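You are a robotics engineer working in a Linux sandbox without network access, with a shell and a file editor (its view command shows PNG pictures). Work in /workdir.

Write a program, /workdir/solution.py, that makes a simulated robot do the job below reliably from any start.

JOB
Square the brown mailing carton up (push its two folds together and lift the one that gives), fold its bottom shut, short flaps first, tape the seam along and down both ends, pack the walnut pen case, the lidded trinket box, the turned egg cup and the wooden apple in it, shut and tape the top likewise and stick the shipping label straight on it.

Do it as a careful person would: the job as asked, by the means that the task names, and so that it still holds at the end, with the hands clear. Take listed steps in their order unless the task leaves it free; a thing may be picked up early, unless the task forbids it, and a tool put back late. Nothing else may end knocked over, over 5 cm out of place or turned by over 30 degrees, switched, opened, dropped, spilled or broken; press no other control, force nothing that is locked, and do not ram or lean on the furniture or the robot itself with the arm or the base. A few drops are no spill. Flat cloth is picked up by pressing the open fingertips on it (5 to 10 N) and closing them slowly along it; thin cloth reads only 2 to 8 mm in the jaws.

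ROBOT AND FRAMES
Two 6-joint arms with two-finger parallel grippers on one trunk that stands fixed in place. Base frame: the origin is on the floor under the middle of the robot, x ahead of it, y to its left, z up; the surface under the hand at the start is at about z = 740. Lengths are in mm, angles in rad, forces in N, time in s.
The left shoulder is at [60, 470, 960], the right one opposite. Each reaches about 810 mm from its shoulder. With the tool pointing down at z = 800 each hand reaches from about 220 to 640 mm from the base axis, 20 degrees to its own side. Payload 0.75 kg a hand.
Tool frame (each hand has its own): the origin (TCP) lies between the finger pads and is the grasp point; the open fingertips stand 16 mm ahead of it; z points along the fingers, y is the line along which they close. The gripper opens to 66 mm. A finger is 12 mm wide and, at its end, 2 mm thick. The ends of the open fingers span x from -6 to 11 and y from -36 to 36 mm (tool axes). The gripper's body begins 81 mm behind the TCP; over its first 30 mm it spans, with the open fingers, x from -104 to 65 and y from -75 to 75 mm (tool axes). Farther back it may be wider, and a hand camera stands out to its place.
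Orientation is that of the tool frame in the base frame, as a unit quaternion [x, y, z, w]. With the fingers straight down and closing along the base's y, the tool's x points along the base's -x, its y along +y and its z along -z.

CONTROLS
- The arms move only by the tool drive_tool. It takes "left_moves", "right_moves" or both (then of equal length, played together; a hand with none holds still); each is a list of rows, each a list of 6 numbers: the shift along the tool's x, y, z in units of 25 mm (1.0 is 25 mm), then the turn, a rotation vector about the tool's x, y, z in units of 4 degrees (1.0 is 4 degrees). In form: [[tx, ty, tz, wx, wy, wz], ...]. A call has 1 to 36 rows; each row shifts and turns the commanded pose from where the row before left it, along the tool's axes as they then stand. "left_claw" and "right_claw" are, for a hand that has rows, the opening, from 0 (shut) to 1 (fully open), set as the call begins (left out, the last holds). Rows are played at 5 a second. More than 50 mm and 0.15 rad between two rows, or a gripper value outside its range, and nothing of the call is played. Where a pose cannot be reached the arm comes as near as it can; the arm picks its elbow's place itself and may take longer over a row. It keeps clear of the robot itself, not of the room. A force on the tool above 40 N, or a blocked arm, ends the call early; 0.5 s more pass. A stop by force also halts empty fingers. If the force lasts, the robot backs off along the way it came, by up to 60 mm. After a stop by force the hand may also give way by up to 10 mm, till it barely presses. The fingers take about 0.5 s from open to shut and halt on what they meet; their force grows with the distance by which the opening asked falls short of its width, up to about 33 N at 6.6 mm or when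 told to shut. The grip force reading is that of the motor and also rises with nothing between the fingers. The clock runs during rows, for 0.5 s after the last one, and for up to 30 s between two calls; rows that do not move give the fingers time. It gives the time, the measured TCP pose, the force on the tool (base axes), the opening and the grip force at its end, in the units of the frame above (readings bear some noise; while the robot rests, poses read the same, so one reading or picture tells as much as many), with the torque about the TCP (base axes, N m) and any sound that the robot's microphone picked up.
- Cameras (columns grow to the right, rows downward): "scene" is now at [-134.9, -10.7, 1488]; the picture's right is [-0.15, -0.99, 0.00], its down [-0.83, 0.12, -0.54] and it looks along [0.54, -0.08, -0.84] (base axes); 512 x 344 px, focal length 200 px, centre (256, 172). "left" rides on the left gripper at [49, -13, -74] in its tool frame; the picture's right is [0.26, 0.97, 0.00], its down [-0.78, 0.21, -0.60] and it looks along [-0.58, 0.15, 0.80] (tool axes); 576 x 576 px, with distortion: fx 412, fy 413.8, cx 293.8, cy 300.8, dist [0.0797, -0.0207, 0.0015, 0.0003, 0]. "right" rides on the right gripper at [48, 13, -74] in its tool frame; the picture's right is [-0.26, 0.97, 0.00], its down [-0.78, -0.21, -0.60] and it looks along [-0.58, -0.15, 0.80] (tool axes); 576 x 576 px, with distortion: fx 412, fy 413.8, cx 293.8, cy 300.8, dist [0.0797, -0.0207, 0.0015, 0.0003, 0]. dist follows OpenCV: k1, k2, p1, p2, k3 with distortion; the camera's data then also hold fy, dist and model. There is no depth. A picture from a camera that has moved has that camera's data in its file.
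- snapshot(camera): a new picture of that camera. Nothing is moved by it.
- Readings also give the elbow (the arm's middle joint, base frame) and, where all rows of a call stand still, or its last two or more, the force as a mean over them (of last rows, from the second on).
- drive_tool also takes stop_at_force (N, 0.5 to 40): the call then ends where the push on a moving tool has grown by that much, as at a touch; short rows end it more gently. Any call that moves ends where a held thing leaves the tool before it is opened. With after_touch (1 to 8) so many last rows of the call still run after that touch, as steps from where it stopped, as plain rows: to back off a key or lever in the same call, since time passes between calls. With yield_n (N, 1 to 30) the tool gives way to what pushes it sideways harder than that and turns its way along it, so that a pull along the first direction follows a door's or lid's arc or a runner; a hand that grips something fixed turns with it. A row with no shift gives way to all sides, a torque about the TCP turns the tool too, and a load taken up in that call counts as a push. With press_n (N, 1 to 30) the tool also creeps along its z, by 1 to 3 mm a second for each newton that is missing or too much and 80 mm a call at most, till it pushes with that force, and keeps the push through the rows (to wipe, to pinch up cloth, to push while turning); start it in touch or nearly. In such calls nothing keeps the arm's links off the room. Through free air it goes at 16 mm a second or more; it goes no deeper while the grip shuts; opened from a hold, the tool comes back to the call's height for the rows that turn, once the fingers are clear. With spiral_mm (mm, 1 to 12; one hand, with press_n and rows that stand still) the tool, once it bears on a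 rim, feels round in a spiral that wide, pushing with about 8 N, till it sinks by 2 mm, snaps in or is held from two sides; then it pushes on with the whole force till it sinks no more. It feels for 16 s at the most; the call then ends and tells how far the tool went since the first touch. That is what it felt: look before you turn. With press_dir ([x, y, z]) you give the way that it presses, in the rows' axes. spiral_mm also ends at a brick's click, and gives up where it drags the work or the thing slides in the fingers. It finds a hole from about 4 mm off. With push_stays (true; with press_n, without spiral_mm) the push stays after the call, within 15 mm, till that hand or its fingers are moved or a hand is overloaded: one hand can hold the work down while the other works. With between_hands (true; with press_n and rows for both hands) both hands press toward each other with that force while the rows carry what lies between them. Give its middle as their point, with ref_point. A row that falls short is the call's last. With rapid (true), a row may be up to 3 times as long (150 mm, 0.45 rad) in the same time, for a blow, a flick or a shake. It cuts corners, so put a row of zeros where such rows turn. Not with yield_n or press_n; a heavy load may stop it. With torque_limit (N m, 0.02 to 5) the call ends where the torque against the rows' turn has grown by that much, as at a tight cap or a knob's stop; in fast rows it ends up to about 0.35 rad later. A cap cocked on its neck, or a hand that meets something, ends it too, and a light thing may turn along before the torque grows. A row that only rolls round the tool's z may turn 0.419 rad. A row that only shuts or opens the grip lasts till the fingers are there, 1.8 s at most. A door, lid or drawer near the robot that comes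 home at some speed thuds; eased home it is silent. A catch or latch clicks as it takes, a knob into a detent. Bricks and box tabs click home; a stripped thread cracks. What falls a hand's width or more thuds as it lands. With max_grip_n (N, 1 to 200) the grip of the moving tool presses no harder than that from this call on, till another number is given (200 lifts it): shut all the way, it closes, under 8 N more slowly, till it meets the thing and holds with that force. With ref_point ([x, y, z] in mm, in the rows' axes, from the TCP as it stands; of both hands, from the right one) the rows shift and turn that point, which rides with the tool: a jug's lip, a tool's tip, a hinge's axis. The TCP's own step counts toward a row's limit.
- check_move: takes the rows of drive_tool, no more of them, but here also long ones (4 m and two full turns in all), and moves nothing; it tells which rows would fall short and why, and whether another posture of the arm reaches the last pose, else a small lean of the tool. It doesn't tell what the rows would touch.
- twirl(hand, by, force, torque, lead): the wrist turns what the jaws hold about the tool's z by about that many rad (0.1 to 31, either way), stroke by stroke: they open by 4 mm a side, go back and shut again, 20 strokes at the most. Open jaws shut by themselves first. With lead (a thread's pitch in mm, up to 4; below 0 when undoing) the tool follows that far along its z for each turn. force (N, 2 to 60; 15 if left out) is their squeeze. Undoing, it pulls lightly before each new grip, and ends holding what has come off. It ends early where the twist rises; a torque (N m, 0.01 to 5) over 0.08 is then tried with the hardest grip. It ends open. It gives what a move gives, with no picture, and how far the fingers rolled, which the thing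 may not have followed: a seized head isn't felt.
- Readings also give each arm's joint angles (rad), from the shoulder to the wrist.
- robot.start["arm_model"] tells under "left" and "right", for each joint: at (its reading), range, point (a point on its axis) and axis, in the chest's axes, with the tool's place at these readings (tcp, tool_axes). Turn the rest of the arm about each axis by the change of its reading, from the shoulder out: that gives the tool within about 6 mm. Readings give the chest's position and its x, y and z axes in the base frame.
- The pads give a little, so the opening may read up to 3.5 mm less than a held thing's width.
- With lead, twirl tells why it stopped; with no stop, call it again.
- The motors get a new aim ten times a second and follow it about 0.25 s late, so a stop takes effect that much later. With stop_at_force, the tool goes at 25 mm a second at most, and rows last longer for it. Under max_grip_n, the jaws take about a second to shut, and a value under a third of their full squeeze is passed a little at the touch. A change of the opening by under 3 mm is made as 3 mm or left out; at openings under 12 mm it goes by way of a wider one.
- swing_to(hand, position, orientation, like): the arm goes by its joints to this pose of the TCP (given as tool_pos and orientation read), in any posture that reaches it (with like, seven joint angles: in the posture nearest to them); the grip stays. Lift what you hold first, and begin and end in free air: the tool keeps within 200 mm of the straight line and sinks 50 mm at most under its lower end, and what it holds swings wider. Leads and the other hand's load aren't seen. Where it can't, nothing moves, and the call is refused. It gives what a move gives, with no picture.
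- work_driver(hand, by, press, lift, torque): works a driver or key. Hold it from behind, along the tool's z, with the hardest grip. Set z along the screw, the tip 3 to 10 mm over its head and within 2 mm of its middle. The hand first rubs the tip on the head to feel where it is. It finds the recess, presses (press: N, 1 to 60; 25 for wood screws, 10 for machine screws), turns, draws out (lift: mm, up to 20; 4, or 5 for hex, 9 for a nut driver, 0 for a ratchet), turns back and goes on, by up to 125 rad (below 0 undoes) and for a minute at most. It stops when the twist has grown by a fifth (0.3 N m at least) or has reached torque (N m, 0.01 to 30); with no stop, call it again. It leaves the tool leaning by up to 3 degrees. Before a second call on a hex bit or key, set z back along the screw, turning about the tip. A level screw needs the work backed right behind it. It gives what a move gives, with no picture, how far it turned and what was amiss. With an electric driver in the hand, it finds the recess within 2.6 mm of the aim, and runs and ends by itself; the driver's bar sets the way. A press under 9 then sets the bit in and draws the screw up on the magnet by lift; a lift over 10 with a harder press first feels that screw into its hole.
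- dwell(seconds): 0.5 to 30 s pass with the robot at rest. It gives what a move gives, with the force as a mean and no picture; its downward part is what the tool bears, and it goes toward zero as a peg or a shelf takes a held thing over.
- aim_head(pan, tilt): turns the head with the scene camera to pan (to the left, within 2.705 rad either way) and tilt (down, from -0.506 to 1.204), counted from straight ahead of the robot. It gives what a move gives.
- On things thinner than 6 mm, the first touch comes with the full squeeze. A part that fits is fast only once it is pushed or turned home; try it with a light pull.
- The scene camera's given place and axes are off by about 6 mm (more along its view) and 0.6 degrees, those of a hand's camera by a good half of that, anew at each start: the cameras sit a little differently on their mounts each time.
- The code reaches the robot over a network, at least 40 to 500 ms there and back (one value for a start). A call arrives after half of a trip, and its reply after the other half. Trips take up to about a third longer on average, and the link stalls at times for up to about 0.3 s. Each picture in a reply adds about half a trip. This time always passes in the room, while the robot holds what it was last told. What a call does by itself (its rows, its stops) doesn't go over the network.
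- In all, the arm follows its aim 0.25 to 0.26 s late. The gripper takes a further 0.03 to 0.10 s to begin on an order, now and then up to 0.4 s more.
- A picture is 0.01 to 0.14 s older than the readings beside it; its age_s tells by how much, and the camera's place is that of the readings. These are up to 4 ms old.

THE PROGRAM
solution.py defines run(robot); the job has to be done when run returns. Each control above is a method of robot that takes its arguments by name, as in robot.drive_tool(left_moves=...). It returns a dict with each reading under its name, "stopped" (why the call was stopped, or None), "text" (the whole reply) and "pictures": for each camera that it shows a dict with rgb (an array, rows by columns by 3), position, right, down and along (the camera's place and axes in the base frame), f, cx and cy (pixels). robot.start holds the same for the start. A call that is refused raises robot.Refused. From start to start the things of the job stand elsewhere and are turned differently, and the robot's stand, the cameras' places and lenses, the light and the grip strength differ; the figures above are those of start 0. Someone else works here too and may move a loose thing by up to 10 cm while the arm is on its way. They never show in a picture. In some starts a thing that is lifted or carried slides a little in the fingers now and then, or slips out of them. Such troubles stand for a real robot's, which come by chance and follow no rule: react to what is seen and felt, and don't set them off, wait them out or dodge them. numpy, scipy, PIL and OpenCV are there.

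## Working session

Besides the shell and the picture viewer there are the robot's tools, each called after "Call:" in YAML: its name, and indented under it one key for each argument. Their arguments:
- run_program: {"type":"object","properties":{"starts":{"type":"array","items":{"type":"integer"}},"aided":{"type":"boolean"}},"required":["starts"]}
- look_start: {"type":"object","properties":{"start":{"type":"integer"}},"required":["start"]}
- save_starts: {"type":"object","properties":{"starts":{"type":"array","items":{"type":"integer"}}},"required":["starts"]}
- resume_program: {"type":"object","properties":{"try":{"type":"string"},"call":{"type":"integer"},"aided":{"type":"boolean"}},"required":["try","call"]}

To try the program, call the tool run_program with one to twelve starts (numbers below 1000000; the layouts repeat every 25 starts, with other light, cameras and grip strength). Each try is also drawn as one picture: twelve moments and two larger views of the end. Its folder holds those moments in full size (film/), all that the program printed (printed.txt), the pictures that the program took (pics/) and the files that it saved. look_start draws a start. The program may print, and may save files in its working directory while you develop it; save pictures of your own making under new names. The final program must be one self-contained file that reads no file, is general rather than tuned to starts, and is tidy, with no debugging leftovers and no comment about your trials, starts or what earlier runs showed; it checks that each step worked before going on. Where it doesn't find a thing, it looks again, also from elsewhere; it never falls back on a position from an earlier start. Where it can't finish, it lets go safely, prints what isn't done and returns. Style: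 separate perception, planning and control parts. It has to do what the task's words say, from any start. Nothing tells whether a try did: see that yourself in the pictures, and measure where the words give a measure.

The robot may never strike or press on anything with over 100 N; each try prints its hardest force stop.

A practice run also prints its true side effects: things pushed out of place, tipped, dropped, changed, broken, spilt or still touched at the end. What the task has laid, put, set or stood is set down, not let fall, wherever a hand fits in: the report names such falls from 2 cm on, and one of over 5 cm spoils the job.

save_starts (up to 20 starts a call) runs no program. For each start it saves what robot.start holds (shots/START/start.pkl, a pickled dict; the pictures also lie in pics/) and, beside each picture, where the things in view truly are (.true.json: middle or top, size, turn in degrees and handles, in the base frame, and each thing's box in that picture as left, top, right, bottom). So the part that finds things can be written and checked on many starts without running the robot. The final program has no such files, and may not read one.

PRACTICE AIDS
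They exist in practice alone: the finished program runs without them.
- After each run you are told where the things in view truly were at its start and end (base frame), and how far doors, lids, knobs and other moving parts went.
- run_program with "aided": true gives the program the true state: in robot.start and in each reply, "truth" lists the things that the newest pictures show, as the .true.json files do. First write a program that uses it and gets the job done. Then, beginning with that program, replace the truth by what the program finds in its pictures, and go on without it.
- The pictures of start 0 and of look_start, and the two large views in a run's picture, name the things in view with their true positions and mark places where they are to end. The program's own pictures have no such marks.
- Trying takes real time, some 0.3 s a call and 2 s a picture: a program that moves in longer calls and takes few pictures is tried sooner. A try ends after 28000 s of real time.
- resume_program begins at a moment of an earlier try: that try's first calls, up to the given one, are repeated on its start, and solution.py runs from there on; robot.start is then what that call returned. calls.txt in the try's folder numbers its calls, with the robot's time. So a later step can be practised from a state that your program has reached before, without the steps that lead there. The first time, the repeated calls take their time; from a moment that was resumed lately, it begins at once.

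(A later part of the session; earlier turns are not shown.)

View /workdir/tmp/m_a.png

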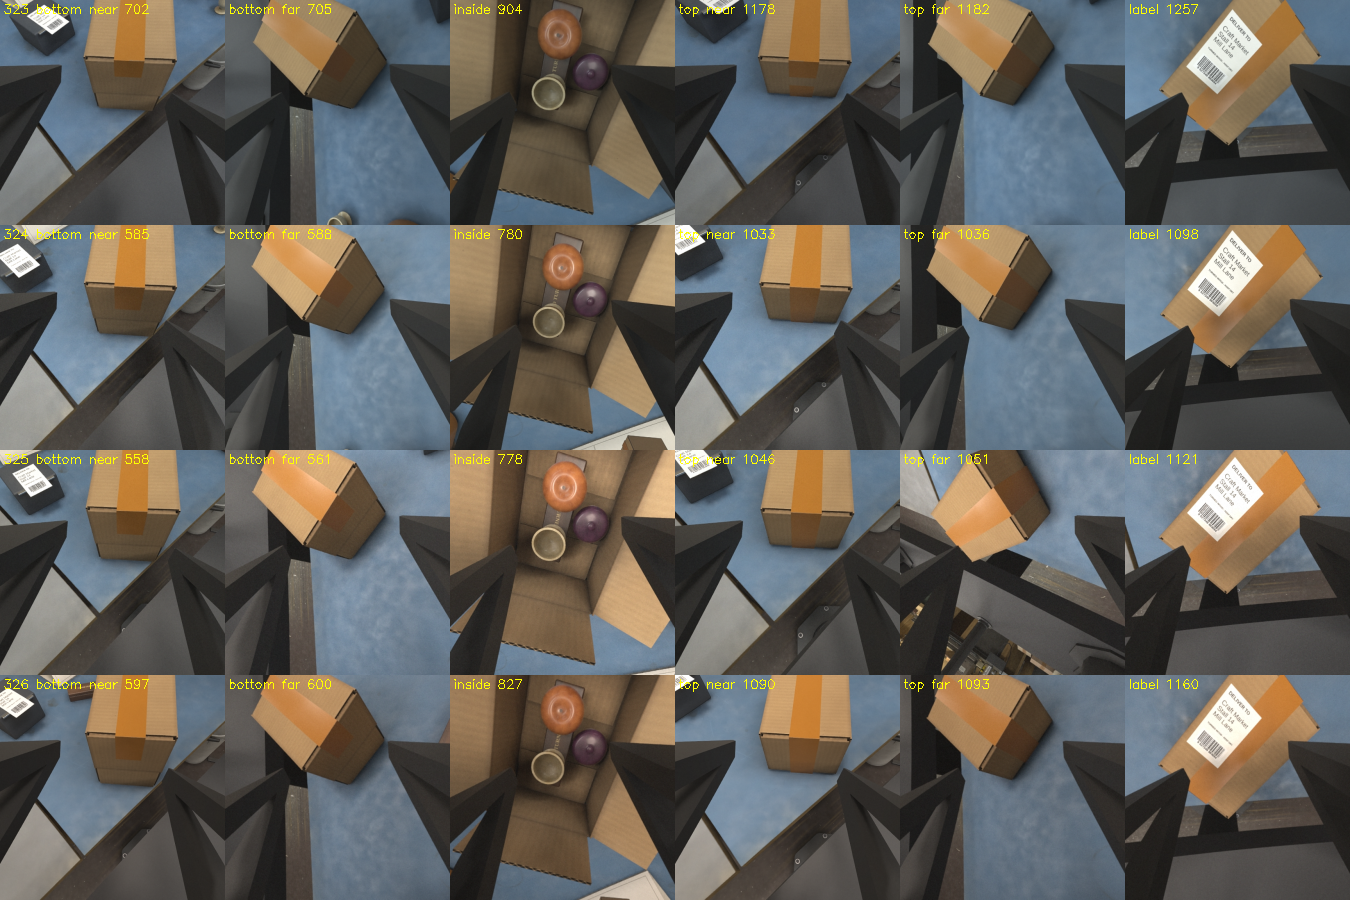

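View /workdir/tmp/m_b.png

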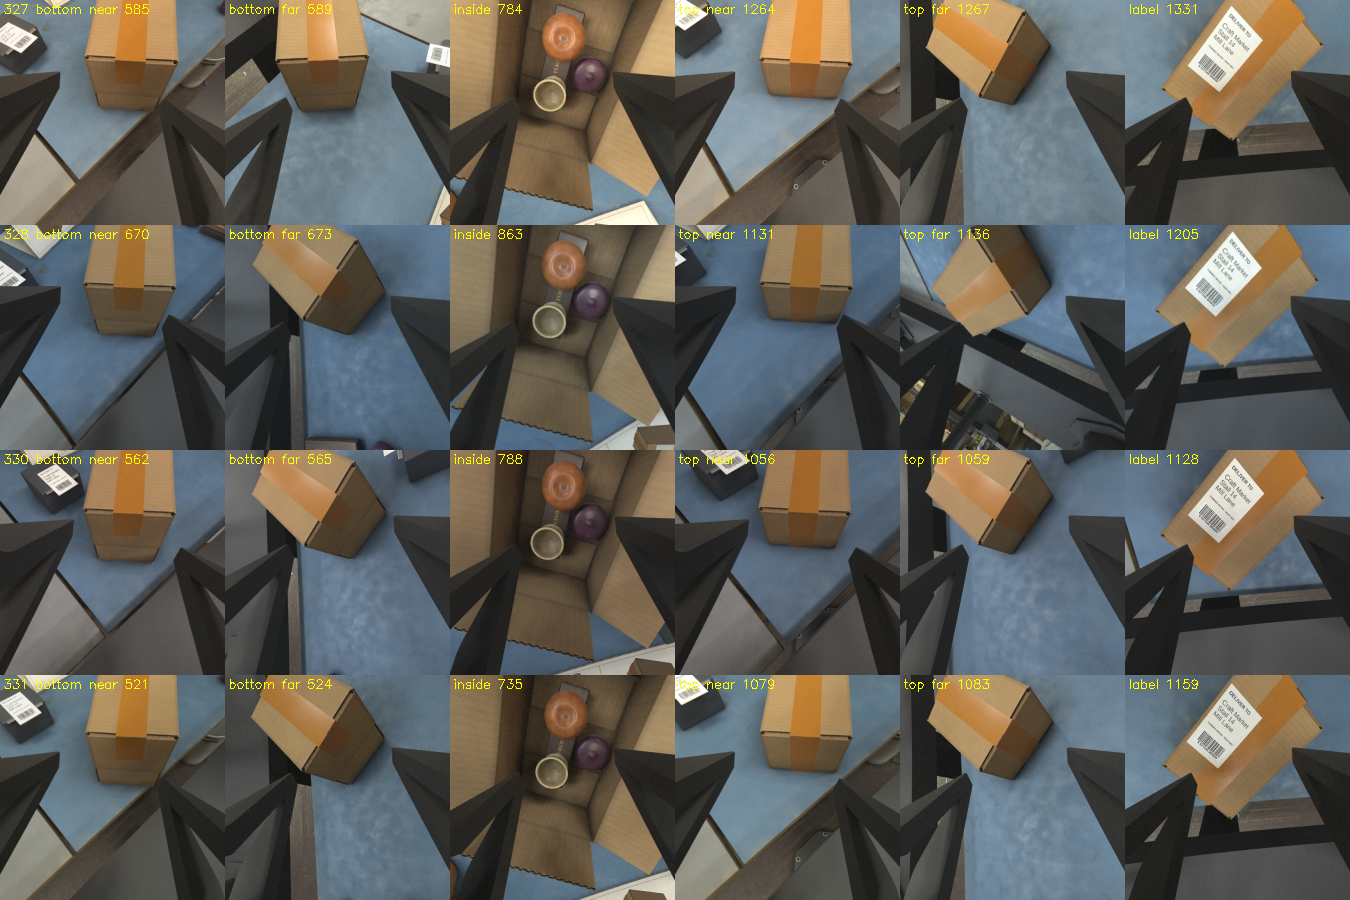

